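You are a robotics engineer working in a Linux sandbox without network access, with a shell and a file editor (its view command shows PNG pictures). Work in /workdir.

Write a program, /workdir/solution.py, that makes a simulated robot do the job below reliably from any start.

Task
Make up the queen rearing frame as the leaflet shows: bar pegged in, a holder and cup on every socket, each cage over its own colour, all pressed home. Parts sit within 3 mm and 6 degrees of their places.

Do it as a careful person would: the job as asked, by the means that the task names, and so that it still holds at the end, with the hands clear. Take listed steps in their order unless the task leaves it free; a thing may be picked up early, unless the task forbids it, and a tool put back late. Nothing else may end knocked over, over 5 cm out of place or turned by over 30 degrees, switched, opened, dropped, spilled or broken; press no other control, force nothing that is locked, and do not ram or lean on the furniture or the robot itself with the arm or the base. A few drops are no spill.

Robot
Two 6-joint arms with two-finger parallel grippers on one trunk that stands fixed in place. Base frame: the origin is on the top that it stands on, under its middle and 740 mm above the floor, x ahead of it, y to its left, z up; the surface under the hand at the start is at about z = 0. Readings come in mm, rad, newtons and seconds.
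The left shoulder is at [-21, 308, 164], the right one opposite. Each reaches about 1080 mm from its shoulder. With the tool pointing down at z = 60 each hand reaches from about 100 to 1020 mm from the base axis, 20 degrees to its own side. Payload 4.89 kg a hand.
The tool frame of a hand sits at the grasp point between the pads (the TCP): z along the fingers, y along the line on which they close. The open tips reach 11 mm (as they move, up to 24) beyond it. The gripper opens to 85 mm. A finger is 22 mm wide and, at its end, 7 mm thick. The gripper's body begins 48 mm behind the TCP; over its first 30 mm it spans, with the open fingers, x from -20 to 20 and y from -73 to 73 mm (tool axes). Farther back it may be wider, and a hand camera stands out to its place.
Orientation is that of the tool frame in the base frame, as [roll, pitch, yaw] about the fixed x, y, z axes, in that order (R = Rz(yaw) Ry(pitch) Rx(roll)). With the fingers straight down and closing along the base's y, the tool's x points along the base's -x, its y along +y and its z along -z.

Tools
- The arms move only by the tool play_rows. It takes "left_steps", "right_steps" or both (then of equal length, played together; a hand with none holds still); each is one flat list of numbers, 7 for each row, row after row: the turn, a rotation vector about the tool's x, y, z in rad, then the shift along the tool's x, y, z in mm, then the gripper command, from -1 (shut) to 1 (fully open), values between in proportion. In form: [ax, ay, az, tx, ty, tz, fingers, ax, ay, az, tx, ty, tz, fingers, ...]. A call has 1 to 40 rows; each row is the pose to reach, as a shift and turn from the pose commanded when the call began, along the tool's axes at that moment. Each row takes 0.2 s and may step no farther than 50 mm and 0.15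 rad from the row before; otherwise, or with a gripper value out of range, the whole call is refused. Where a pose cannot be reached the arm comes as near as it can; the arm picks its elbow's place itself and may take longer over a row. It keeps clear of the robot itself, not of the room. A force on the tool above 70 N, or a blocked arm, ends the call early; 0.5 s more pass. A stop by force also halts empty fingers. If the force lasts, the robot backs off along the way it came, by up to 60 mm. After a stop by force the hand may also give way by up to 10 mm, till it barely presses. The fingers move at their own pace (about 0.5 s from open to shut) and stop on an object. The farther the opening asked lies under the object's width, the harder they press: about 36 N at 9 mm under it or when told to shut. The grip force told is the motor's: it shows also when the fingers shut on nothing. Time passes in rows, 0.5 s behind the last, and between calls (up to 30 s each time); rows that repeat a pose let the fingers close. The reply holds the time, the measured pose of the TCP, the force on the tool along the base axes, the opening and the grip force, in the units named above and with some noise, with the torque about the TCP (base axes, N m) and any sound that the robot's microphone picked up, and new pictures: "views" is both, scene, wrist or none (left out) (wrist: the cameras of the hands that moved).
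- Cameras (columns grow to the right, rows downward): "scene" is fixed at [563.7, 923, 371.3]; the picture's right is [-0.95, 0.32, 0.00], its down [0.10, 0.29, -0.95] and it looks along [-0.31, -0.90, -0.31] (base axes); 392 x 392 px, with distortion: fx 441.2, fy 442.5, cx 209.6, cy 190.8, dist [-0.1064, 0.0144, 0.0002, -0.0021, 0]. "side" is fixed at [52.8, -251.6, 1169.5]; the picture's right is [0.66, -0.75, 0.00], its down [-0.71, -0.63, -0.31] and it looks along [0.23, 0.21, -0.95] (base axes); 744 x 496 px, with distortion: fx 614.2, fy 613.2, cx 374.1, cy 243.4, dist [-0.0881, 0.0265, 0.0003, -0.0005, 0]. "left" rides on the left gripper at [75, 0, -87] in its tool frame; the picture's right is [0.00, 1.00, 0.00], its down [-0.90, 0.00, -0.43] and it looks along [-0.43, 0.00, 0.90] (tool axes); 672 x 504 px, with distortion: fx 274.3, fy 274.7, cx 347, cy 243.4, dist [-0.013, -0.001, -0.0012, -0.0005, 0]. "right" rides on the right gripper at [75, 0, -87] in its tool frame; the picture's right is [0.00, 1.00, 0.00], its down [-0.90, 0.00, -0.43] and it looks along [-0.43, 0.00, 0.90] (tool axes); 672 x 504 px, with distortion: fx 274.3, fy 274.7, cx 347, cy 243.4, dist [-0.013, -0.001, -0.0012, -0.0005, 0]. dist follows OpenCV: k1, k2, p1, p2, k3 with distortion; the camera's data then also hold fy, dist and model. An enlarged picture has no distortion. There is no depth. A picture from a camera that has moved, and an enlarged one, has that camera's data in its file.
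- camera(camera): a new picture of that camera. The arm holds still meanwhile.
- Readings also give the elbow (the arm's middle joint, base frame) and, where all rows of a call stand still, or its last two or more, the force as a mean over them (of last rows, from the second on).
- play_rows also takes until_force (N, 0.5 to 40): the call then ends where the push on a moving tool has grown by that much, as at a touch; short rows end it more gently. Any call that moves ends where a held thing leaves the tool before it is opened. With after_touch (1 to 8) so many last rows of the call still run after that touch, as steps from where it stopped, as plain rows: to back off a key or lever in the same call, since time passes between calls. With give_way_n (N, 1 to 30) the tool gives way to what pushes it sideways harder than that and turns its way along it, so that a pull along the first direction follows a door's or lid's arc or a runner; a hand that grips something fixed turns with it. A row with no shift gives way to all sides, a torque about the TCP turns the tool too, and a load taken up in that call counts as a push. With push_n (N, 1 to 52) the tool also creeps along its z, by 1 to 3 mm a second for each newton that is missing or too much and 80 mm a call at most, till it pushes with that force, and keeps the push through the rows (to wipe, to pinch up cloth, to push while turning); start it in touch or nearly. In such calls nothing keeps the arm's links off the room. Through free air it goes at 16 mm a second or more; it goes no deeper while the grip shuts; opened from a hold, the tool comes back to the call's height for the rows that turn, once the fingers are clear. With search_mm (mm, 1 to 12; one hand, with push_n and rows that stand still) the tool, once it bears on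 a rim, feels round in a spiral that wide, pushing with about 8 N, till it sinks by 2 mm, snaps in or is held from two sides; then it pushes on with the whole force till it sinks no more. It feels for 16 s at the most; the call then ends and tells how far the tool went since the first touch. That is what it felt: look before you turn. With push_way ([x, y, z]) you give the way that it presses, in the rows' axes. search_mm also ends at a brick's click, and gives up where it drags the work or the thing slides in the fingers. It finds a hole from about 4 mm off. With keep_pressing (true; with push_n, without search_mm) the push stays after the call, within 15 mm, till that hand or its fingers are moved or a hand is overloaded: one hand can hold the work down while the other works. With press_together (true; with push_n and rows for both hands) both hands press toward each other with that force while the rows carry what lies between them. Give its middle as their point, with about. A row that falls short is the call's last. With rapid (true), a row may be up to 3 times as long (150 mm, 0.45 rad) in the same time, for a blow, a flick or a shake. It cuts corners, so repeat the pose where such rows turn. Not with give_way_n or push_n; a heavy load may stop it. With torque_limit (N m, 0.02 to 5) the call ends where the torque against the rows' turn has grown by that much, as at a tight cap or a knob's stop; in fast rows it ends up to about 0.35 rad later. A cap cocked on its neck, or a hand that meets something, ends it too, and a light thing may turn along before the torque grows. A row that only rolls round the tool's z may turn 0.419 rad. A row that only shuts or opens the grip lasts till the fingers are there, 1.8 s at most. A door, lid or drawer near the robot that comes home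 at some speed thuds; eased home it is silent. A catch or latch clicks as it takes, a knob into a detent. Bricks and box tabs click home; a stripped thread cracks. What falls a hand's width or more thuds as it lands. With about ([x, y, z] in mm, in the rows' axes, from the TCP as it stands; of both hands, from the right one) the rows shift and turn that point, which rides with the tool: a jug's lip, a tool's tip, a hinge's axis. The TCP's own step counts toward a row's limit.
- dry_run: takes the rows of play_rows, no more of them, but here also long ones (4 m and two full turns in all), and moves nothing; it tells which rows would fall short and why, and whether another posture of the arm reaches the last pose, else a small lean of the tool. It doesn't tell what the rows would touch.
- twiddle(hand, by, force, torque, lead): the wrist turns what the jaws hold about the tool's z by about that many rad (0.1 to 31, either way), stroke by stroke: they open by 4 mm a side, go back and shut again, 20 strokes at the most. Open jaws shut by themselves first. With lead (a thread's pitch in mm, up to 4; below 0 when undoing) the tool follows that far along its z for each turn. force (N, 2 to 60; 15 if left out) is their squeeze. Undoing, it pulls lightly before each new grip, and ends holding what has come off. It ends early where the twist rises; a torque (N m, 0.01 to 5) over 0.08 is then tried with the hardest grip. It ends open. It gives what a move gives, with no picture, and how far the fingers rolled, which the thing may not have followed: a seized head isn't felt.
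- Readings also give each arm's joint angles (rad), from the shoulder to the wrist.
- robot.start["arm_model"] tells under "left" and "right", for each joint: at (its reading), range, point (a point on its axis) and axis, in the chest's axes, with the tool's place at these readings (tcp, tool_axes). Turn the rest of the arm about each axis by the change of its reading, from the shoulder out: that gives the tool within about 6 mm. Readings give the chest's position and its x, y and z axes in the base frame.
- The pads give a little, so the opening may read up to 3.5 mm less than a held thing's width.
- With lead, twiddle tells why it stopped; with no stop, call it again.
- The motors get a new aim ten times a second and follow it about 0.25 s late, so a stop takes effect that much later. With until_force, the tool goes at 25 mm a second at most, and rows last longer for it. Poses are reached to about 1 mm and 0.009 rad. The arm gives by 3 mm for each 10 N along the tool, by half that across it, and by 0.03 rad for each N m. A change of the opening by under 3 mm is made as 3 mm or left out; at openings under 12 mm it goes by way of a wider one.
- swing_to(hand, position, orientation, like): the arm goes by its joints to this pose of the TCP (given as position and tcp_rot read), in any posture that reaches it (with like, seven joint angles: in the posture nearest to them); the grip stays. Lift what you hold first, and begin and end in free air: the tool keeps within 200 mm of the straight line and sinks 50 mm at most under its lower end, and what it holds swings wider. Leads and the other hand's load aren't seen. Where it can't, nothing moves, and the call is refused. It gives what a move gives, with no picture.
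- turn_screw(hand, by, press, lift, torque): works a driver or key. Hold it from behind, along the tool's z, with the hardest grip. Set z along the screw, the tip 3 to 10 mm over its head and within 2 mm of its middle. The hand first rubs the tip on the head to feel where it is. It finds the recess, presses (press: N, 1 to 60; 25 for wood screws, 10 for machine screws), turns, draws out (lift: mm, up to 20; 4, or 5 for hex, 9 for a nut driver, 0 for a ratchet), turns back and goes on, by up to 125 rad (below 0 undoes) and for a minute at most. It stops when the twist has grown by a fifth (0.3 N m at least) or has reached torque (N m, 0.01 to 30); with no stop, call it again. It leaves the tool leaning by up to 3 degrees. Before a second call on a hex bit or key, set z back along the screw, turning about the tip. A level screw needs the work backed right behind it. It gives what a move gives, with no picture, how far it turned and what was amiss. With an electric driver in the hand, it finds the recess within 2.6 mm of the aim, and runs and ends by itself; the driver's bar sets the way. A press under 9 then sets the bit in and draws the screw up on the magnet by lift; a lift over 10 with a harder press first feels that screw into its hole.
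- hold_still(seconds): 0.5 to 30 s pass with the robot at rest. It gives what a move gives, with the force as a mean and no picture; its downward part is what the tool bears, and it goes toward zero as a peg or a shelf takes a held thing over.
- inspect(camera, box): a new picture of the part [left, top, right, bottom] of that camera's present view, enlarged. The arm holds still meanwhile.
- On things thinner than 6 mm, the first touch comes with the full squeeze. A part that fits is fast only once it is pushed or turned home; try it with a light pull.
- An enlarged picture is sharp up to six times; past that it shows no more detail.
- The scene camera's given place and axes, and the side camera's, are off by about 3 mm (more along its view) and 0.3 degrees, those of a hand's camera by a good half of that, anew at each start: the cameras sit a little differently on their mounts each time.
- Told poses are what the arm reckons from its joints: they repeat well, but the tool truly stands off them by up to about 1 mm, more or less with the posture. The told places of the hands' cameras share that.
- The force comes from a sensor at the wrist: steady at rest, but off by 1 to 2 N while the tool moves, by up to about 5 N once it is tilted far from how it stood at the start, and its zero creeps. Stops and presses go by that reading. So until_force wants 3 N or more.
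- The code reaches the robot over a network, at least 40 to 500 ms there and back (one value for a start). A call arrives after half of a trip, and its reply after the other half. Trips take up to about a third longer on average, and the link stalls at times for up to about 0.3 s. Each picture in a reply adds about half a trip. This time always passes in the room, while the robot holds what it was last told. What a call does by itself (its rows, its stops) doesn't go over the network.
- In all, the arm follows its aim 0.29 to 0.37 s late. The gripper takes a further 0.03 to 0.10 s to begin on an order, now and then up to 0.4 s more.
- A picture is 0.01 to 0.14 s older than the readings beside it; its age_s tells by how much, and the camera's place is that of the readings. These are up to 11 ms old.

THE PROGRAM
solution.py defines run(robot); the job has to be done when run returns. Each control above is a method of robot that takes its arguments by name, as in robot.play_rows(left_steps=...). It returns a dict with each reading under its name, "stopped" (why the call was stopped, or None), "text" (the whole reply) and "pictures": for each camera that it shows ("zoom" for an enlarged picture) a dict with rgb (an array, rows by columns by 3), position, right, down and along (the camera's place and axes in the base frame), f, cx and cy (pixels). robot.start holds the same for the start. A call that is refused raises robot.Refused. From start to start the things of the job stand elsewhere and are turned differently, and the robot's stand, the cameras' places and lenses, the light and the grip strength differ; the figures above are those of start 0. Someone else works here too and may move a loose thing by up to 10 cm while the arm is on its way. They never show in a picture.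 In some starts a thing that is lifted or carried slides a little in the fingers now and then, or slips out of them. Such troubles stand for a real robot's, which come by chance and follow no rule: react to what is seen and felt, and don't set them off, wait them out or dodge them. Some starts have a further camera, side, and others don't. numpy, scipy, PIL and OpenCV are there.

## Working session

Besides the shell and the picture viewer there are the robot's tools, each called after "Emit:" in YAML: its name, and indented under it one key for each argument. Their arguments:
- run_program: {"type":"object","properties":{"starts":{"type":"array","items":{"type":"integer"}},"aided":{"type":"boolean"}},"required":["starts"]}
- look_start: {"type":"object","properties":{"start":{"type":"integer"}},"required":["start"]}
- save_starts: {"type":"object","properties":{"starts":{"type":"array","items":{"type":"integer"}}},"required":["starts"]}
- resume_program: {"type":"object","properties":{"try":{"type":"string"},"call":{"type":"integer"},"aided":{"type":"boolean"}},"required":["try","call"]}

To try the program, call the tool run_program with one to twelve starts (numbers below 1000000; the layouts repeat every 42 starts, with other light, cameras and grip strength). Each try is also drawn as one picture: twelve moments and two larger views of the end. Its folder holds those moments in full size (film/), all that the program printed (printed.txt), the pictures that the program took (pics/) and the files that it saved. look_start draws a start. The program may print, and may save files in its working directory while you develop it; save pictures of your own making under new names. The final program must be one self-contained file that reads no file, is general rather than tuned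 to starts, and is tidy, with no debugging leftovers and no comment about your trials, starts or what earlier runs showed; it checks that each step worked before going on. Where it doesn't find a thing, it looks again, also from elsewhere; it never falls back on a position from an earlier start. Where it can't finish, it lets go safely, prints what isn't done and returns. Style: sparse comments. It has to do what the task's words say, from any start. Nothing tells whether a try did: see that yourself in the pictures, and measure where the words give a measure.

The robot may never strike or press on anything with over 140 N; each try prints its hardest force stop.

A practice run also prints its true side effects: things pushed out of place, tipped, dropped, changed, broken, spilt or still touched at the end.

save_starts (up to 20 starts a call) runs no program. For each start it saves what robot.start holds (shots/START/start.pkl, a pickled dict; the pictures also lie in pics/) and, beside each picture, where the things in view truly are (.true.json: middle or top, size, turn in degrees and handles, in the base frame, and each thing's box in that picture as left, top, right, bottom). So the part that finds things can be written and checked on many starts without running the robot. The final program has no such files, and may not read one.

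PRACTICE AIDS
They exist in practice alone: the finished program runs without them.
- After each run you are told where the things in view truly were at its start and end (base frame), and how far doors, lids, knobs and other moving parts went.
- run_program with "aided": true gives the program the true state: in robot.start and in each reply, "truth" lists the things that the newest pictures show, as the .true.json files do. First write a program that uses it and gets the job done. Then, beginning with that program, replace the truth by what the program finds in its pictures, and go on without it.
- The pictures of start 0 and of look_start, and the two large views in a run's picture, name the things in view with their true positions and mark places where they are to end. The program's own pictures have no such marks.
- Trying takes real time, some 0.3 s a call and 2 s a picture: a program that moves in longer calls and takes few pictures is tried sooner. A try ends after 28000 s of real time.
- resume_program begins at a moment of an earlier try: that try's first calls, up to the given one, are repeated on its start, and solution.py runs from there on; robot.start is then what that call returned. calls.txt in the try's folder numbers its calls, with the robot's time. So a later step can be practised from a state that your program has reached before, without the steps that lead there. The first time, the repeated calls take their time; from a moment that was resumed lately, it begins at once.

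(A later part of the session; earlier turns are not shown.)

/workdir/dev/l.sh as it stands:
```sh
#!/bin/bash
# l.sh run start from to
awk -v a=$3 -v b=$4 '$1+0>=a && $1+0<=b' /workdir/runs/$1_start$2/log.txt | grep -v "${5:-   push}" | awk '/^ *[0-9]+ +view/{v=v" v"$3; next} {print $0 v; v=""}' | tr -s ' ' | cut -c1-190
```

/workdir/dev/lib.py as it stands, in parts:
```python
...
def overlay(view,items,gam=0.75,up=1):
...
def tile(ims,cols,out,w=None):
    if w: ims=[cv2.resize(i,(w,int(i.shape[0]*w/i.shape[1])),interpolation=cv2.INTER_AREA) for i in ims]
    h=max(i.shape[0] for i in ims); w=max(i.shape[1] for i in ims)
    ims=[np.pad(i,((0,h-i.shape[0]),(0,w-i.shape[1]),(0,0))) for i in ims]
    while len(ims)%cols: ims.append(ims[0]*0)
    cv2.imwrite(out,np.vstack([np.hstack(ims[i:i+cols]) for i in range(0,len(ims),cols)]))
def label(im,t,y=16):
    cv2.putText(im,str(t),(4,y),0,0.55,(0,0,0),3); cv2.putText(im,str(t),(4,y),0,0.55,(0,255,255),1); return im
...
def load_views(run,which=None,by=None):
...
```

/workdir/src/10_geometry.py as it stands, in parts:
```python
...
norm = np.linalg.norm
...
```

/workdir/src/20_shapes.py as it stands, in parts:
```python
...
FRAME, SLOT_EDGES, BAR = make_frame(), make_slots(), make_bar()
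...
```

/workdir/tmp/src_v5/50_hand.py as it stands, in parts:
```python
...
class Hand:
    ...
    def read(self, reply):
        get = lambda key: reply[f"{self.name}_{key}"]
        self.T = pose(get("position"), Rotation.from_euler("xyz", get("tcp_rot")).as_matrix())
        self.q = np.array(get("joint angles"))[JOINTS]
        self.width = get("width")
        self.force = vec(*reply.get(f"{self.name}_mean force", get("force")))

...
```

```bash
cd /workdir && dev/l.sh 048 75 0 260 | head -40; echo; dev/l.sh 048 45 0 215 | head; python3 - <<'E'
import pickle,numpy as np
np.set_printoptions(precision=1,suppress=True)
V=pickle.load(open('/workdir/runs/048_start75/views.pkl','rb'))
last=None
for i,m in enumerate(V):
    if m['frame'] is not None and (last is None or np.linalg.norm(m['frame'][:3,3]-last)>2): last=m['frame'][:3,3]; print(i,m['clock'],m['call'],last)
for i,m in enumerate(V[:42]): print(i,m['clock'],m['call'],m['hand'],m['by'],m['tool'][:3,3],m['tool'][:3,2]) if i>21 else 0
E
```

```text
 44 mat [280.9 233.5 -0. ] 0.07 0.43
 44 mat [ 279.8 -376.8 -0. ] -0.37 0.46
 44 survey: frame [337.2 -66.8 0. ] 0.58
 91 calibrate right 6 [333.9 -67.3 0.1] [ 0.3 -1.8 2.1] 0.09 v24 v25 v26 v27 v28 v29
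 91 SURVEY SETBACK the right camera's pictures of the frame do not agree
 145 survey: frame [286.8 -79.6 0. ] 0.66
 181 calibrate right 6 [287.2 -79.8 -0.2] [-0.9 0.1 0.7] 0.71 v54 v55 v56 v57 v58 v59
 181 slots 0.66 0.12
 223 calibrate left 6 [287. -80.1 -0.2] [ 1.1 1.4 -1.8] 0.76 v60 v61 v62 v63 v64 v65
 223 slots 0.68 0.11
 223 mat [280.1 234.5 -0. ] -0.16 0.56
 223 mat [ 281.2 -374.4 -0. ] 0.36 0.46
 223 bar [315.5 373.5 6.6] [ 0. -0. 1.] 0.65
 248 bar [315.6 374.1 7.2] [0. 0. 1.] v66 v67
 259 patch white [ 88. 509.] 142 [('holder', 0.07, 0.23), ('cage', 0.05, 0.05)] v68 v69

 47 mat [380.9 233.4 -0. ] -0.02 0.62
 47 mat [ 351.4 -391.1 0. ] 8.06 0.53
 47 survey: frame [376.3 -66.8 0. ] 0.49
 97 calibrate right 6 [375.5 -67.4 -0.1] [-0.5 -2.3 0.2] 0.23 v24 v25 v26 v27 v28 v29
 97 SURVEY SETBACK the right camera's pictures of the frame do not agree
 155 survey: frame [363.2 -62.2 0. ] 0.62
 194 calibrate right 6 [364.6 -64.4 0.2] [ 1.5 -0.5 -0.8] 0.80 v54 v55 v56 v57 v58 v59
 194 slots 0.54 0.12
24 62.4 40 [337.2 -66.8   0. ]
54 153.1 91 [286.8 -79.6   0. ]
126 682.4 325 [287.6 -81.6   0. ]
222 1969.7 952 [289.6 -80.1   0. ]
22 44.5 37 right sweep [ 399.9 -559.6  309.9] [-0.4  0.  -0.9]
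23 44.5 38 right sweep [ 399.9 -559.6  309.9] [-0.4  0.  -0.9]
24 62.4 40 right look [391.3  54.5 142.4] [-0.2 -0.  -1. ]
25 66.9 42 right look [339.6  53.9 159.6] [ 0.   0.4 -0.9]
26 73.3 44 right look [ 334.8 -187.2  159.3] [ 0.1 -0.4 -0.9]
27 83.7 47 right look [ 280.  -187.9  143.4] [ 0.2  0.  -1. ]
28 86.6 49 right look [ 337.4 -187.9  160.1] [-0.4 -0.  -0.9]
29 91.3 51 right look [ 336.9 -190.   159. ] [-0.   0.4 -0.9]
30 102.7 54 left sweep [429.9  -9.6 277.8] [-0.  0. -1.]
31 102.7 55 left sweep [429.9  -9.6 277.8] [-0.  0. -1.]
32 105.7 57 left sweep [290.1  19.2 280.6] [-0.1  0.4 -0.9]
33 105.7 58 left sweep [290.1  19.2 280.6] [-0.1  0.4 -0.9]
34 109.3 60 left sweep [360.3 240.3 280.5] [-0.1  0.4 -0.9]
35 109.3 61 left sweep [360.3 240.3 280.5] [-0.1  0.4 -0.9]
36 112.4 63 left sweep [430.  239.9 279.5] [-0.  0. -1.]
37 112.4 64 left sweep [430.  239.9 279.5] [-0.  0. -1.]
38 116.0 66 left sweep [429.3 489.9 280. ] [ 0.  0. -1.]
39 116.0 67 left sweep [429.3 489.9 280. ] [ 0.  0. -1.]
40 119.0 69 left sweep [360.2 490.1 280.1] [-0.1  0.4 -0.9]
41 119.0 70 left sweep [360.2 490.1 280.1] [-0.1  0.4 -0.9]
```

```bash
cd /workdir && cat > tmp/t54.py <<'E'
exec(open('/workdir/dev/lib.py').read())
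V=load_views('runs/048_start75',[0,12,14,16,18,24,26,29]); F=V[-1].meta['frame']
tile([label(overlay(v,[(FRAME,F)],0.7),f"{v.number} t={v.meta['clock']}") for v in V],4,'tmp/a.png',400)
E
python3 tmp/t54.py; sed -n 37,42p runs/048_start75/calls.txt
```

```text
37 42.3 s inspect
38 44.5 s play_rows
39 44.8 s camera
40 45.3 s inspect
41 62.4 s play_rows
42 62.7 s inspect
```

View /workdir/tmp/a.png

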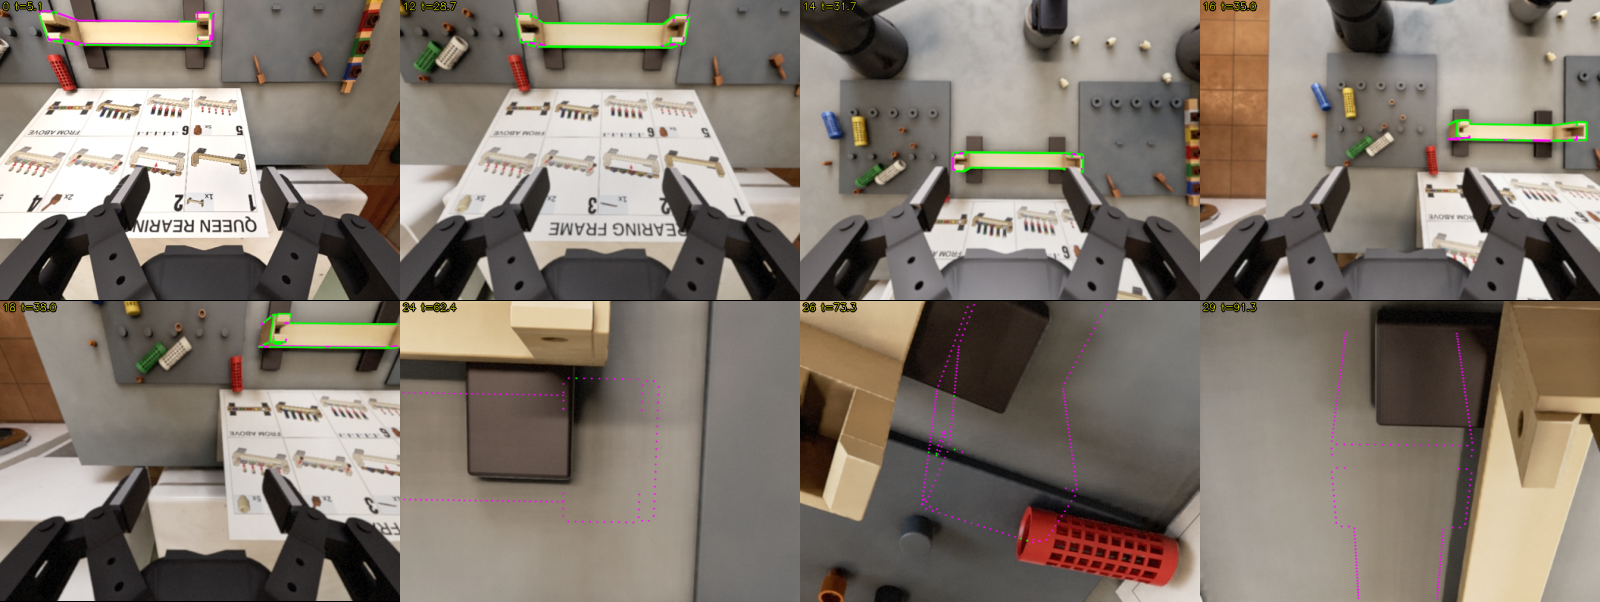

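```bash
cd /workdir && dev/l.sh 048 45 560 905 | cut -c1-150; dev/l.sh 048 44 395 500 | cut -c1-200
```

```text
 565 follow [ 0.3 0. -0.4] 0.60 0.55 v113
 575 grip [-0. 0. -0.8] 14.00 [0.3 0.7 0.4]
 579 SETBACK the peg is not in the fingers
 590 patch orange [373. 213.] 281 [('cup', 0.24, 0.91), ('peg', 0.6, 0.92)] v114 v115 v116 v117
 590 -> peg [379.5 209.3 15. ] [-0.9 0.4 -0. ]
 597 patch white [247. 24.] 32 [('holder', 0.0, 0.0), ('cage', 0.0, 0.0)] v118 v119
 607 patch white [215. -18.] 100 [('holder', 0.0, 0.0), ('cage', 0.0, 0.0)] v120 v121
 616 patch white [504. -29.] 98 [('holder', 0.0, 0.0), ('cage', 0.0, 0.0)] v122 v123
 631 patch white [ 518. -120.] 37 [('holder', 0.04, 0.16), ('cage', 0.0, 0.0)] v124 v125
 631 SEAT the peg at the white end 2 MB 262 cpu 81
 631 direct inf
 631 direct 4.01
 631 pick peg [375.5 234.3 14.8] [-0.9 0.4 -0. ] left tool [ 0. 0. -1.] hold [ 1. 0. -0.] [-60. -0. 20.] open 9.00 short 0
 646 follow [-0.1 0.5 0.1] 0.40 0.67 v126
 653 follow [ 1.1 -0.4 -0.4] 0.70 0.63 v127
 664 grip [0.5 0. 0.3] 14.00 [-0.5 1.2 0.4]
 670 in hand [0.3 0.1 1.3] -0.10 0.40 v128
 670 wide [-0. 0.1 2. ] 2.70 0.65
 670 frame [-0.6 0.3 0.1] 0.07 0.81 v129
 674 in hand [-0.2 -0.1 -0. ] 0.10 0.67 v130
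 674 frame [-0.5 -0.1 -0.3] 0.01 0.81 v131
 680 TRUE PEGS [([494.0, -62.0, 66.0], 1)] line approach
 683 TRUE PEGS [([495.0, -61.0, 67.0], 0)] line approach
 683 in hand [ 0.1 -0. 0.6] -0.00 0.71 v132
 683 frame [-0.5 0.2 -0.2] 0.03 0.68 v133
 686 TRUE PEGS [([494.0, -62.0, 67.0], 1)] line approach
 688 TRUE PEGS [([494.0, -61.0, 66.0], 0)] line approach
 696 frame [-0.5 -0.1 0.1] -0.19 0.62 v134 v135
 696 peg short 39.70 0
 699 in hand [-0.1 0. 0. ] -0.20 0.70 v136
 699 frame [-0.7 0.1 0.2] -0.17 0.62 v137
 703 TRUE PEGS [([493.0, -62.0, 66.0], 1)] line approach
 712 frame [ 0.4 -0.4 0.1] -0.19 0.68 v138 v139
 712 peg short 39.75 -1.50
 715 in hand [-0.2 0.3 -0.1] 0.00 0.63 v140
 715 frame [-0.1 -0.2 0.2] 0.04 0.66 v141
 718 TRUE PEGS [([493.0, -62.0, 68.0], 0)] line approach
 720 TRUE PEGS [([493.0, -62.0, 68.0], 1)] line approach
 728 frame [-0.7 -0.4 0.2] -0.19 0.69 v142 v143
 728 peg short 39.47 1.50
 731 in hand [ 0.1 -0.2 0.4] 0.00 0.69 v144
 731 frame [-0.5 0.2 -0. ] -0.14 0.66 v145
 735 TRUE PEGS [([492.0, -64.0, 64.0], 0)] line approach
 744 frame [-0. -0.4 0.2] -0.16 0.65 v146 v147
 744 peg short 39.97 -3
 747 in hand [-0.4 -0.4 -0.3] -0.10 0.71 v148
 747 frame [-0.8 0.3 0.2] -0.05 0.64 v149
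 750 TRUE PEGS [([491.0, -64.0, 70.0], 1)] line approach
 752 TRUE PEGS [([492.0, -65.0, 70.0], 0)] line approach
 760 frame [-0.3 -0.5 0. ] -0.17 0.71 v150 v151
 760 peg short 40.17 3
 763 SETBACK the peg does not go through its holes
 767 TRUE PEGS [] line clear
 771 TRUE PEGS [([375.0, 233.0, 59.0], 3)] travel set_down
 774 TRUE PEGS [] line set_down
 798 patch white [478. 395.] 90 [('holder', 0.0, 0.0), ('cage', 0.0, 0.0)] v152 v153 v154 v155
 808 patch white [550. 330.] 101 [('holder', 0.0, 0.0), ('cage', 0.0, 0.0)] v156 v157
 816 patch orange [369. 238.] 274 [('cup', 0.32, 1.0), ('peg', 0.57, 0.92)] v158 v159
 816 -> peg [375.3 235.7 14.7] [-0.9 0.4 -0. ]
 824 patch white [206. -35.] 36 [('holder', 0.0, 0.0), ('cage', 0.0, 0.0)] v160 v161
 824 SEAT the peg at the white end 3 MB 262 cpu 96
 843 frame wide 2.50 0.58 [ 4.2 -0.8 0.3] 0.76 v162 v163
 843 frame [ 4.2 -0.8 0.3] -0.12 0.76
 843 stands [ 0.6 -0.2 1.6] [ -0.2 -0.2 -30. ] 0.22
 850 frame [-0. -0.3 -0.2] -0.10 0.80 v164
 850 stands [-0.2 -0.4 10.5] [ -0.4 0.1 -16.2] 0.11
 874 PINCH left 8 2.20 [-0. -0. -1.] 23.00 1.20 0
 878 SETBACK the peg is not in its place
 897 patch white [272. 45.] 82 [('holder', 0.0, 0.0), ('cage', 0.0, 0.0)] v165 v166 v167 v168
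 402 PRESS bar 0.10 14.50 
 404 SEAT the peg at the white end 1 MB 268 cpu 71
 404 direct 2.47
 404 pick peg [357.1 347.2 14.3] [-0.5 0.9 -0. ] right tool [-0. -0. -1.] hold [ 1. 0. -0.] [-55.5 0. 20. ] open 9.00 short 0
 419 short [344. 369.9 94.1] [1.1 1. 0.8 1.7 1.6 2.1] [338.4 369.7 95.4] [1.1 0.9 0.8 1.7 1.6 2.1] 3
 419 SETBACK the right arm did not arrive: it fell short
 422 SEAT the peg at the white end 2 MB 268 cpu 72
 422 direct 3.43
 422 direct inf
 422 pick peg [357.1 347.2 14.3] [-0.5 0.9 -0. ] left tool [-0. -0. -1.] hold [-1. -0. -0.] [55.5 -0. 20. ] open 9.00 short 0
 432 short [ 340. -640. 330.] [-1.1 -0.4 1.9 1.5 1.6 -1.1] [ 339.3 -641.4 325.2] [-1.1 -0.4 1.9 1.5 1.6 -1.1] 3
 432 SETBACK the right arm did not arrive: it fell short
 432 SEAT the peg at the white end 3 MB 268 cpu 74
 432 direct 3.43
 432 direct inf
 432 pick peg [357.1 347.2 14.3] [-0.5 0.9 -0. ] left tool [-0. -0. -1.] hold [-1. -0. -0.] [55.5 -0. 20. ] open 9.00 short 0
 439 follow [ 0.4 -0.3 0.1] 0.20 0.70 v78
 445 follow [-0.3 0.3 0. ] 0.10 0.71 v79
 453 grip [ 0.4 -0. -0.6] 13.90 [-0.3 -0.1 0.9]
 463 in hand [ 0. -0.1 -0.1] -0.00 0.71 v80
 463 frame [0.5 0.8 0.6] 0.09 0.76 v81
 468 TRUE PEGS [([251.0, 7.0, 68.0], 0)] line approach
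 470 in hand [-0.4 0.1 0.2] 0.00 0.77 v82
 470 frame [ 0.4 -0.4 0.3] -0.30 0.63 v83
 475 TRUE PEGS [([252.0, 6.0, 68.0], 1)] line approach
 481 frame [-0.5 0.4 0.7] 0.10 0.62 v84 v85
 481 peg short 41.46 0
 483 in hand [ 0.1 0.1 -0.3] -0.60 0.66 v86
 483 frame [-0.1 0.2 0.4] 0.04 0.64 v87
 488 TRUE PEGS [([251.0, 8.0, 66.0], 0)] line approach
```

```bash
cd /workdir && dev/l.sh 048 45 194 250 | grep -i "calib\|slots"; dev/l.sh 048 45 440 560 | grep "frame\|stands\|PRESS" | cut -c1-150; cat dev/show.py; python3 dev/show.py 048_start45 129 131 133 135
```

```text
 194 calibrate right 6 [364.6 -64.4 0.2] [ 1.5 -0.5 -0.8] 0.80 v59
 194 slots 0.54 0.12
 240 calibrate left 6 [365. -64.8 0.1] [3.3 1.1 0.7] 0.80 v60 v61 v62 v63 v64 v65
 240 slots 0.56 0.13
 478 frame [-0.6 -0.3 0. ] -0.05 0.79 v109
 533 frame [-1.7 0.8 -0. ] 0.04 0.97 v111
 533 stands [ 0.5 -0.1 0.1] [ 0.4 -0.1 0. ] 0.79
 550 PRESS bar 0.50 12.50 
import sys; sys.path.insert(0,'/workdir/dev')
from lib import *
run=glob.glob("/workdir/runs/"+sys.argv[1]+("" if "start" in sys.argv[1] else "*"))[0]; a=[x for x in sys.argv[2:] if x!='p']; ns=[int(x) for x in a]
show(run,ns,cols=2 if len(ns)<5 else 3,w=560 if len(ns)<5 else 420,plain='p' in sys.argv)
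```

View /workdir/tmp/a.png

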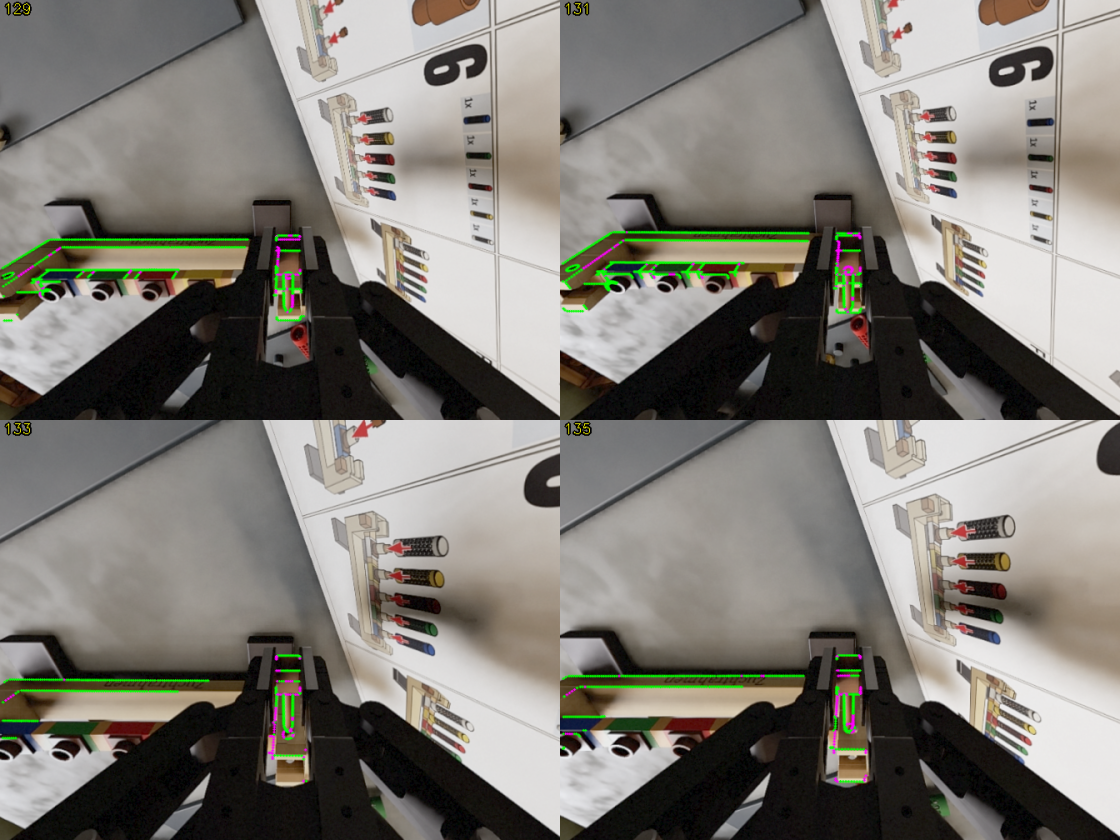

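```bash
cd /workdir && wc -l src/*.py && cat build.sh && cat src/50_hand.py
```

```text
    95 src/10_geometry.py
   237 src/20_shapes.py
   144 src/30_vision.py
   108 src/35_chart.py
   156 src/40_kinematics.py
   271 src/45_scene.py
    87 src/47_closeup.py
   260 src/50_hand.py
   270 src/55_plan.py
   224 src/60_sight.py
   411 src/70_job.py
  2263 total
#!/bin/bash
# build.sh dev|final
cd /workdir
python3 - "$@" <<'PY'
import glob,re,sys
s="\n\n\n".join(open(f).read().strip("\n") for f in sorted(glob.glob('src/*.py')))+"\n"
if sys.argv[1]=='dev': s+=open('dev/log.py').read()+"".join(open(f).read() for f in sys.argv[2:])
else:
    s="".join(l for l in s.splitlines(True) if not re.match(r'\s*(log|keep)\(',l))
open('solution.py','w').write(s); compile(s,'solution.py','exec')
PY
STIFFNESS = 2.4  # N for each mm that the arm is aimed into something


class Setback(Exception):
    """A step did not work; the job looks again and goes on from what it finds."""


class FrameLost(Setback):
    pass


class PartLost(Setback):
    def __init__(self, part, why="is not where it was"):
        super().__init__(f"the {part} {why}")
        self.part = part


class Hand:
    """One arm: its readings, its moves and its camera."""

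    def __init__(self, robot, name, scene):
        self.robot, self.name, self.scene, self.other = robot, name, scene, None
        self.limb = Limb(robot.start["arm_model"][name], vec(*robot.start["chest position"]))
        self.side = self.limb.mirror[1, 1]
        self.read(robot.start)
        self.opening = round(self.width)
        self.lens = robot.camera(camera=name)["pictures"][name]
        self.camera = inverse(self.T) @ View(self.lens).told
        self.mount = np.eye(4)
        self.held = self.hold = self.grasp = None
        self.snapped, self.barred = False, []
        self.foot = carry(self.limb.mirror, self.limb.shoulder)[:2]
        scene.feet.append(self.foot)
        self.home = self.limb.joints(pose((340, 640 * self.side, 330), DOWN))

    def call(self, control, **arguments):
        try:
            reply = getattr(self.robot, control)(**arguments)
        except self.robot.Refused as refusal:
            raise Setback(f"refused: {refusal}") from None
        self.snapped |= "snap" in str(reply.get("heard"))
        return reply

    def read(self, reply):
        get = lambda key: reply[f"{self.name}_{key}"]
        self.T = pose(get("position"), Rotation.from_euler("xyz", get("tcp_rot")).as_matrix())
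        self.q = np.array(get("joint angles"))[JOINTS]
        self.width = get("width")
        self.force = vec(*reply.get(f"{self.name}_mean force", get("force")))

    def play(self, poses, opening=None, **options):
        """Goes through the poses. Tells why the robot stopped early, if it did."""
        self.opening = self.opening if opening is None else opening
        while poses:
            n = next((i for i, T in enumerate(poses) if i == 40 or apart(self.T, T)[1] > 2.9), len(poses))
            back, fingers = inverse(self.T), np.clip(self.opening / 42.5 - 1, -1, 1)
            steps = [float(v) for T in poses[:n] for v in (*rotvec(back @ T), *(back @ T)[:3, 3], fingers)]
            reply = self.call("play_rows", **{f"{self.name}_steps": steps}, **options)
            self.read(reply)
            self.other.read(reply)
            if self.held and self.width < self.grasp.width - 2.5:
                raise Setback(f"the {self.held} is not in the fingers")
            if reply["stopped"]:
                log("      stopped:", reply["stopped"][:70], self.T[:3, 3], self.force)
                return reply["stopped"]
            if n < len(poses) and apart(self.T, poses[n - 1])[0] > 4:
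                return "it fell short"
            poses = poses[n:]
        return None

    def steps(self, goal, pace=40.0, start=None):
        start = self.T if start is None else start
        way, angle = apart(start, goal)
        n = int(max(way / pace, angle / min(0.12, pace / 150))) + 1
        return [blend(start, goal, (i + 1) / n) for i in range(n)]

    def line(self, goal, pace=40.0, **options):
        return self.play(self.steps(goal, pace) + [goal], **options)

    def approach(self, goal, pace=5.0):
        """Goes straight to a pose close to other things, and stops at a touch."""
        touched = self.line(goal, pace, until_force=7)
        for _ in range(2):
            way, angle = apart(self.T, goal)
            if way < (2 if touched else 5) and (way > 0.35 or angle > 0.004):
                self.line(goal, 5)
        if apart(self.T, goal)[0] > 2:
            log("      short", goal[:3, 3], self.T[:3, 3], self.q, self.force)
            self.bar(goal)
            raise Setback(f"the {self.name} hand {'met something' if touched else 'fell short'}")

    def rest(self, opening=None):
        self.play([self.T] * 3, opening)
        return self.force

    def nudge(self, by):
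        return self.play([shifted(self.T, by * share) for share in (0.5, 1, 1, 1)])

    def push(self, way, reach, limit, zero, step=3.0):
        """Pushes on till the tool has gone reach, bears limit N or has felt a snap, yielding sideways; then eases off.

        zero is the force in free air. Gives where the tool stood under the load, and that load.
        """
        start, stopped = self.T[:3, 3], False
        for _ in range(30):
            force, place = self.force - zero, self.T[:3, 3]
            left, load = reach - (place - start) @ way, -force @ way
            log("      push", round(left, 1), force, self.width, "SNAP" * self.snapped)
            if stopped or left < 0.3 or load > limit or self.snapped and load > 8:
                break
            on = min(step, max(1.0, (limit - load) / STIFFNESS + 0.5 + (load < 1) * step), left + 0.3 + 0.3 * max(load, 0))
            stopped = self.nudge(on * way + 0.15 * (force + load * way))
        if norm(force) > 2:
            self.nudge(0.85 * force / STIFFNESS if load > 5 else 0.2 * force)
        return place, load

    def posture(self, T):
        """The joint angles for a tool pose, or None if it is out of reach or like one that the arm has failed to reach."""
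        q = self.limb.joints(T)
        return None if q is None or any(np.abs(q - bad).max() < 0.15 for bad in self.barred) else q

    def bar(self, T):
        self.barred += [q for q in [self.limb.joints(T)] if q is not None]

    def arm_room(self, q, T, obstacles, other=None):
        """The room left round the arm and the body of the hand."""
        upper, fore, wrist = self.limb.balls(q)
        hand = placed(T, BODY_BALLS)
        outer = np.vstack([wrist + (0, 0, 0, 9), hand, placed(T, FINGER_ZONE)])
        theirs = self.other.bulk(tuple(self.other.home if other is None else other))
        return min(obstacles.room(hand), obstacles.room(np.vstack([fore, wrist])) - 15, gap(outer, upper) - 16,
                   gap(hand, fore) - 15, gap(np.vstack([upper, fore, outer]), theirs) - 15)

    @functools.lru_cache(8)
    def bulk(self, q):
        T = self.limb.tool(q)
        return np.vstack(self.limb.balls(q) + [placed(T, BODY_BALLS), placed(T, grid((0,), (-45, 45), (-40, 0), 35))])

    def travel_room(self, q, obstacles, other=None):
        T = self.limb.tool(q)
        tips = placed(T, finger_balls(round(self.opening))[::3])
        if self.held:
            tips = np.vstack([tips, placed(T @ self.hold, self.held.balls())])
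        return min(self.arm_room(q, T, obstacles, other) + 8, obstacles.room(tips), tips[:, 2].min() - 25)

    def postures(self, a, b):
        return np.linspace(a, b, 2 + int(np.abs(b - a).max() / 0.03))

    def route(self, goal, extra, clearance):
        """Postures that lead to the posture goal, clear of everything, by way of some usual and some extra stops."""
        obstacles, ends = self.scene.obstacles(without=[self.held]), [self.q, goal]
        stops = [shifted(self.limb.tool(q), rise * Z) for q in ends for rise in (50, 120, 220)]
        stops += [pose((x, y * self.side, 330), turn(yaw * Z) @ DOWN)
                  for x, y in ((450, 0), (450, 300), (400, 550)) for yaw in (-2.2, 0, 2.2)]
        nodes = ends + [q for q in map(self.posture, stops) if q is not None]
        scatter = np.random.default_rng(0).normal(0, 0.3, (extra, 6))
        nodes += [q for q in scatter + np.resize(ends, (extra, 6))
                  if self.limb.joints(self.limb.tool(q)) is not None and self.travel_room(q, obstacles, self.other.q) > clearance]
        spare = [self.travel_room(q, obstacles, self.other.q) for q in ends]

        def free(a, b):
            for q in self.postures(a, b)[2::3]:
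                need = min([clearance] + [s - 2 + 1.4 * clearance * np.abs(q - e).max() for s, e in zip(spare, ends)])
                if self.travel_room(q, obstacles, self.other.q) < need:
                    return False
            return True

        cost = lambda a, b: 0.1 + norm((a - b) * (2, 2, 1.5, 1, 1, 0.7))
        queue, reached = [(0.0, 0.0, [0])], set()
        while queue:
            _, gone, path = heapq.heappop(queue)
            here = nodes[path[-1]]
            if path[-1] in reached or len(path) > 1 and not free(nodes[path[-2]], here):
                continue
            if path[-1] == 1:
                return [nodes[i] for i in path]
            reached.add(path[-1])
            for i, q in enumerate(nodes):
                if i not in reached:
                    heapq.heappush(queue, (gone + cost(here, q) + cost(q, goal), gone + cost(here, q), path + [i]))
        return None

    def set_fingers(self, opening):
        """Opens or shuts the empty fingers, higher up if they have no room for that here."""
        if opening == self.opening:
            return
        sweep = np.vstack([finger_balls(round(width)) for width in np.linspace(self.opening, opening, 6)])
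        for _ in range(3):
            if self.scene.obstacles().room(placed(self.T, sweep)) < 9:
                log("      rise")
                self.line(shifted(self.T, 20 * upward(self.T)), 10)
        self.rest(opening)

    def travel(self, goal, opening=None):
        """Takes the tool to a pose in free air, by a planned way."""
        if opening is not None:
            self.set_fingers(opening)
        q = self.limb.joints(goal)
        route = q is not None and (self.route(q, 0, 18) or self.route(q, 60, 14) or self.route(q, 120, 8))
        if not route:
            self.bar(goal)
            raise Setback(f"no free way for the {self.name} arm")
        fine = [self.limb.tool(p) for a, b in zip(route, route[1:]) for p in self.postures(a, b)]
        poses = [self.T]
        for T, after in zip(fine, fine[1:]):
            way, angle = apart(poses[-1], after)
            if way > 45 or angle > 0.135:
                poses.append(T)
        stopped = self.play(poses[1:] + self.steps(goal, start=poses[-1]) + [goal])
        way, angle = apart(self.T, goal)
        if stopped or way > 5 or angle > 0.03:
            log("      short", goal[:3, 3], q, self.T[:3, 3], self.q, len(route))
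            if not stopped:
                self.bar(goal)
            raise Setback(f"the {self.name} arm did not arrive: {stopped or 'it fell short'}")

    @property
    def parked(self):
        return np.abs(self.q - self.home).max() < 0.05

    def park(self):
        if not self.parked:
            self.travel(self.limb.tool(self.home))

    def view(self, point=None, span=0.0, box=None):
        """A picture that shows span mm round the point, or the given part of the camera's field, or all of it."""
        height, width = self.lens["rgb"].shape[:2]
        if point is not None:
            local = carry(inverse(self.T @ self.camera), point)
            half = np.clip(span / 2 * self.lens["f"] / local[2], width / 12, width / 2) * vec(1, height / width)
            middle = vec(self.lens["cx"], self.lens["cy"]) + self.lens["f"] * local[:2] / local[2]
            middle = np.clip(middle, half, (width, height) - half)
            box = np.r_[middle - half, middle + half].clip(0, (width, height) * 2)
        if box is None:
            picture = self.call("camera", camera=self.name)["pictures"][self.name]
        else:
            picture = self.call("inspect", camera=self.name, box=[float(v) for v in box])["pictures"]["zoom"]
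        robot = self.limb.balls(self.q)[:2] + [self.other.bulk(tuple(self.other.q)), rod((0, 0, 20), (-100, 0, 500), 48)]
        robot = np.vstack(robot + [rod((*foot, 0), (*foot, 140), 66) for foot in self.scene.feet])
        return View(picture, self.T, self.mount, [(hand_shape(self.width), self.T)], robot)

    def viewpoint(self, point, slant, azimuth=None, distance=185.0):
        """A tool pose from which the camera has a clear sight of the point, near to the wished slant and azimuth."""
        obstacles, options = self.scene.obstacles(without=[self.held]), []
        for a, less, lean, more in itertools.product(np.arange(-np.pi, np.pi, np.pi / 8), (0, 0.25, 0.5), (-0.2, -0.6, 0.15), (0, 45, 110)):
            off = abs(slant - less)
            R = turn(a * Z) @ turn(-(off + lean) * Y) @ DOWN
            eye = point - (distance + more) * (np.sin(off) * heading(a) - np.cos(off) * Z)
            T = pose(eye - R @ self.camera[:3, 3], R)
            q = self.posture(T)
            if q is not None:
                wish = 0 if azimuth is None else 6 * abs(wrap(a - azimuth))
                options.append((norm((q - self.q) * (1, 1, 1, 1, 1, 0.6)) + wish + 10 * less + 2 * abs(lean + 0.2) + more / 25, T, q, eye))
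        round_it = point + 12 * np.array([X, -X, Y, -Y, Z])
        hidden = lambda shape, P, eye: shape.hides(carry(inverse(P), round_it), carry(inverse(P), eye)).any()
        screens = [(shape, P) for shape, P in self.scene.fixed() if not hidden(shape, P, point + 200 * Z)]
        for _, T, q, eye in sorted(options, key=lambda option: option[0]):
            if not any(hidden(shape, P, eye) for shape, P in screens) and self.travel_room(q, obstacles) > 20:
                return T
        return None
```

```bash
cd /workdir && cat src/60_sight.py
```

```text
SURVEY = (470, 60, 0), (330, 90, -0.45), (400, 310, -0.45), (470, 310, 0), (470, 560, 0), (400, 560, -0.45)
# How the frame may have been pushed: along its length, and across at either end.
SHIFTS = vec((0, 1, 1), (0, 1, 0), (0, 0, 1), (1, 0, 0), (0.7, 0.7, 0.7), (-0.7, 0.7, 0.7))


class Sight:
    """Looks at the table with the hands' cameras, and keeps the scene up to date."""

    def __init__(self, scene, hands):
        self.scene, self.hands, self.surveys, self.blanks = scene, hands, 0, []

    def look(self, point, slant, span, azimuth=None, distance=185.0, hands=None):
        """A picture of the point from free air, by whichever hand gets there; None if neither does."""
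        hands = hands or sorted(self.hands, key=lambda hand: norm(point[:2] - hand.foot) + 120 * hand.parked)
        for hand in (hand for hand in hands for _ in range(2) if not hand.held):
            hand.set_fingers(85)
            T = hand.viewpoint(point, slant, azimuth, distance)
            if T is not None:
                try:
                    hand.other.park()
                    hand.travel(T)
                    return hand.view(point, span)
                except Setback as trouble:
                    log("   look failed", trouble)
        log("   no look at", point)
        return None

    def sweep(self):
        """Pictures of the whole table, from other places each time, with the hand that took each."""
        shift, yaw = vec(*((0, 0, 0), (-40, -70, -30), (-90, 50, 0))[self.surveys % 3]), (0, -1.4, 1.4)[self.surveys % 3]
        self.surveys += 1
        for hand in self.hands:
            hand.other.park()
            for x, y, lean in SURVEY:
                try:
                    place = (vec(x, y, 310) + shift) * (1, hand.side, 1)
                    hand.travel(pose(place, turn(yaw * hand.side * Z) @ turn(-lean * Y) @ DOWN), 85)
                except Setback as trouble:
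                    log("   survey pose failed", x, y, trouble)
                    continue
                height, width = hand.lens["rgb"].shape[:2]
                yield hand, hand.view()
                yield hand, hand.view(box=(0.22 * width, 0, 0.82 * width, 0.6 * height))

    def survey(self):
        """Finds the bench, the frame and every loose part."""
        scene, taken = self.scene, list(self.sweep())
        views, first, self.blanks = [view for _, view in taken], scene.frame is None, []
        if scene.bench is None:
            scene.find_bench(views[::2])
        if scene.bench is None:
            raise Setback("the mats are not to be seen")
        overview = Overview(scene, views)
        T, share = overview.find_frame()
        log("survey: frame", T[:3, 3], share)
        if share < SURE:
            raise Setback("the frame is not to be seen")
        scene.move_frame(T)
        if first:
            try:
                for hand in sorted(self.hands, key=lambda hand: hand.parked):
                    self.calibrate(hand)
            except Setback:
                scene.frame = None
                raise
            for hand, view in taken:
                view.remount(hand.mount)
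        else:
            self.check_frame()
        for mat, T in scene.mats.items():
            scene.fit_mat(mat, [T], views)
        self.take_stock(overview)

    def calibrate(self, hand):
        """Finds the camera's true place on the hand, and the frame's, from pictures of the posts."""
        scene = self.scene
        F = scene.frame if scene.frame[1, 0] * hand.side > 0 else scene.frame @ FLIP
        looks = (-1, 0, 1.57), (-1, 0.6, np.pi), (1, 0.6, 0.5), (1, 0, -1.57), (1, 0.6, -1.2), (1, 0.6, np.pi)
        views = [self.look(carry(F, (end * HOLE_X, 0, 60)), slant, 120, bearing(F[:3, 0]) + azimuth, hands=[hand])
                 for end, slant, azimuth in looks]
        views = [view for view in views if view]
        (F, mount), share = best_of(calibrate(FRAME, F, views, pose(by)) for by in (0 * X, 3 * X, -3 * X, 3 * Y, -3 * Y))
        log("calibrate", hand.name, len(views), F[:3, 3], mount[:3, 3], share)
        if share < 0.5 or len(views) < 4:
            raise Setback(f"the {hand.name} camera's pictures of the frame do not agree")
        hand.mount = mount
        for view in views:
            view.remount(mount)
        F = max(F, F @ FLIP, key=lambda T: edge_share(SLOT_EDGES, T, views))
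        log("   slots", edge_share(SLOT_EDGES, F, views), edge_share(SLOT_EDGES, F @ FLIP, views))
        scene.move_frame(pose(F[:3, 3] * (1, 1, 0), turn(bearing(F[:3, 0]) * Z)))

    def fit_frame(self, views, kinds, spread):
        """The frame's pose as these pictures show it. It is first sought within about spread of where it was."""
        shape, frame = self.scene.assembly(*kinds), self.scene.frame
        slack = lambda size: slack_of([size * X, size * Y, 0.5 * Z], [size / 150 * Z])
        starts = [0 * X] + [spread * way for way in (X, -X, Y, -Y)] * (spread > 2)
        T, share = best_of(fit_edges(shape, frame @ pose(by), views, slack(spread), max(spread, 1.5), frame) for by in starts)
        for size in (2.5, 5, 8, 12, 4):
            if share < 0.6:
                starts = [T @ pose((x, (a + b) / 2, 0), turn((a - b) / 2 / HOLE_X * Z)) for x, a, b in size * np.vstack([SHIFTS, -SHIFTS])]
                found = best_of(fit_edges(shape, start, views, slack(3), 2.0) for start in starts)
                log("      frame wide", size, round(share, 2), found[0][:3, 3] - frame[:3, 3], found[1])
                T, share = found if found[1] > share + 0.05 else (T, share)
        log("    frame", T[:3, 3] - frame[:3, 3], round(wrap(bearing(T[:3, 0]) - bearing(frame[:3, 0])) * 57.3, 2), round(share, 2))
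        if share < 0.5:
            raise FrameLost("the frame is not where it was")
        self.scene.move_frame(shifted(T, -T[2, 3] * Z))
        return T

    def check_frame(self):
        ends = carry(self.scene.frame, [(-HOLE_X, 0, 60), (HOLE_X, 0, 60)])
        views = [self.look(end, 0.3, 160) for end in ends]
        self.fit_frame([view for view in views if view], ["frame"], 4.0)

    def take_stock(self, overview):
        """Makes out the things in the overview that are not known yet."""
        scene = self.scene
        if not any(part.kind == "bar" for part in scene.parts):
            T, share = overview.find_bar()
            log("bar", T[:3, 3], T[:3, 2], share)
            if share > SURE:
                scene.parts.append(bar := Part("bar", T))
                views = [view for slant in (0, 0.6) if (view := self.look(bar.middle, slant, 320, bearing(T[:3, 1]), 260))]
                bar.T = fit_bar(T, views or overview.showing(T))[0]
                log("bar", bar.T[:3, 3], bar.T[:3, 2])
        scene.patches = [patch for patch in overview.patches() if not any(patch.is_like(blank) for blank in self.blanks)]
        while scene.patches:
            hand = min(self.hands, key=lambda hand: hand.parked)
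            self.make_out(min(scene.patches, key=lambda patch: norm(patch.middle - hand.T[:3, 3]) - 2 * hand.side * patch.middle[1]))
        keep(scene)

    def make_out(self, patch):
        scene = self.scene
        views = [self.look(patch.middle, slant, 140) for slant in (0, 0.6)]
        scene.patches.remove(patch)
        closeup = Closeup(scene, [view for view in views if view], patch.middle)
        within = 12 + 0.3 * norm(patch.points - patch.middle, axis=1).max()
        kinds, least = TINTS[patch.tint]
        fits = [(kind, *closeup.make_out(kind, patch.tint, patch.middle, within)) for kind in kinds if closeup.views]
        log("  patch", patch.tint, patch.middle[:2].round(), len(patch.points), [(f[0], round(float(f[2]), 2), round(float(f[3]), 2)) for f in fits])
        fits = [(share * np.sqrt(area), kind, T) for kind, T, share, cover, area in fits if share > SURE and cover > 0.3]
        if fits:
            _, kind, T = max(fits, key=lambda fit: fit[0])
            part = Part(kind, T, patch.tint if kind == "cage" else None)
            log("     ->", part, part.middle, T[:3, 2])
            scene.parts.append(part)
            balls = placed(T, part.balls())
            rest = patch.points[norm(patch.points[:, None, :2] - balls[:, :2], axis=2).min(1) > RADIUS[kind] + 6]
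            if len(rest) * Overview.CELL ** 2 > least:
                scene.patches.append(Patch(patch.tint, rest))
        else:
            self.blanks.append(patch)

    def rescan(self, point):
        """Takes stock anew round a point."""
        view = self.look(point * (1, 1, 0), 0, 340, distance=290)
        if view:
            ground = self.scene.ground(view)
            in_sight = lambda point: view.shows(point[None], 40)[0] and ground[tuple(view.project(point)[0].astype(int)[::-1])]
            for part in self.scene.loose():
                if in_sight(part.middle) and fit_part(part.kind, part.T, [view], shift=(1, 1, 0.5), angle=0.03)[1] < SURE:
                    log("   gone", part, part.middle)
                    self.scene.forget(part)
            self.take_stock(Overview(self.scene, [view, min(self.hands, key=lambda hand: hand.parked).view()]))

    def follow(self, hand, part, least):
        """Corrects a loose part's pose from the hand that hovers over it. Gives how far it has moved."""
        kind, before = part.kind, part.T
        views = [hand.view(part.middle, LENGTH.get(kind, 220) + 35)]
        slack = slack_of([2 * X, 2 * Y, 0.3 * Z], [0.08 * Z, 0.01 * X, 0.01 * Y])
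        T, share = fit_edges(part.shape, before, views, slack, 1.5)
        if share < 0.65:
            starts = [shifted(before, way * heading(a)) for way in (2.5, 6) for a in np.arange(8) * np.pi / 4]
            T, share = best_of([(T, share + 0.01)] + [fit_edges(part.shape, S, views, slack, 2.0) for S in starts])
        log("    follow", carry(T, (0, 0, 10)) - carry(before, (0, 0, 10)), round(apart(T, before)[1] * 57.3, 1), round(share, 2))
        if share < least:
            raise PartLost(part)
        part.T = T
        return norm(ends(kind, T) - ends(kind, before), axis=1).max()

    def in_hand(self, hand, view):
        """Corrects the held part's pose in the fingers. Gives how far it has slid."""
        part, T, across = hand.held, hand.T @ hand.hold, hand.T[:3, 1]
        view, down = view.behind(self.scene.assembly(), self.scene.frame), -upward(hand.T)
        pivot = carry(inverse(hand.hold), (0, 0, tip_reach(hand.width) - 6))
        tight = slack_of([down, 0.5 * np.cross(across, down), 0.3 * across], [0.03 * across])
        S, share = fit_edges(part.shape, T, [view], tight, 1.5, pivot=pivot)
        log("    in hand", carry(inverse(hand.T), carry(S, pivot)) - carry(hand.hold, pivot), round(rotvec(S @ inverse(T)) @ across * 57.3, 1), share)
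        if share < 0.62:
            showing = lambda P: len(view.edges(part.shape, P)[0]) + 1
            angles = np.arange(-2, 3) * 0.15 if share < CERTAIN else (0, 0.15, -0.15)
            starts = [turned(shifted(T, drop * down), angle * across, carry(T, pivot)) for drop in (0, 3, 6, 10) for angle in angles]
            fits = [fit_edges(part.shape, P, [view], tight * vec(4, 1, 1, 4)[:, None], 2.0, pivot=pivot) for P in starts]
            likely = lambda P: abs((carry(P, pivot) - carry(T, pivot)) @ np.cross(across, down)) < 1.2 + 5 * apart(P, T)[1]
            S, share = best_of([(S, share + 0.1)] + [(P, found * min(showing(P) / showing(T), 1)) for P, found in fits if likely(P)])
            log("       wide", carry(inverse(hand.T), carry(S, pivot)) - carry(hand.hold, pivot), round(rotvec(S @ inverse(T)) @ across * 57.3, 1), share)
        if share < CERTAIN:
            raise Setback(f"the {part} has moved in the fingers")
        hand.hold = inverse(hand.T) @ S
        return norm(ends(part.kind, S) - ends(part.kind, T), axis=1).max()

    def frame_past(self, hand, view, kinds, spread, wide):
        """The frame's pose as it shows past the held part; a wide picture is added if asked for or needed."""
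        views = [view] + ([hand.view()] if wide else [])
        try:
            return self.fit_frame([view.behind(hand.held.shape, hand.T @ hand.hold) for view in views], kinds, spread)
        except FrameLost:
            if wide:
                raise
            return self.frame_past(hand, view, kinds, spread, True)

    def stands(self, seat, views, frame):
        """The pose of the seat's part in these pictures, reckoned from home (z is the way out), or None if it is not seen there."""
        home = frame @ seat.T
        x, y, out = home[:3, :3].T
        slack = slack_of([3 * out, 0.7 * x, 0.7 * y], [0.03 * x, 0.03 * y] + [0.15 * out] * (seat.kind == "peg"))
        depths, spins = (np.arange(0, 16, 2.5), np.arange(-2, 4) * np.pi / 12) if seat.kind == "peg" else ((0, 2.5, 5, 8), [0])
        starts = [home @ pose(depth * Z, turn(spin * Z)) for depth in depths for spin in spins]
        views = [view.behind(self.scene.assembly(without=seat), frame) for view in views]
        T, share = best_of(fit_edges(SHAPES[seat.kind], start, views, slack, 1.5) for start in starts)
        off = inverse(home) @ T
        log("    stands", off[:3, 3], rotvec(off) * 57.3, round(share, 2))
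        return off if share > CERTAIN and norm(off[:2, 3]) < 2.5 and between(off[:3, 2], Z) < 0.12 else None
```

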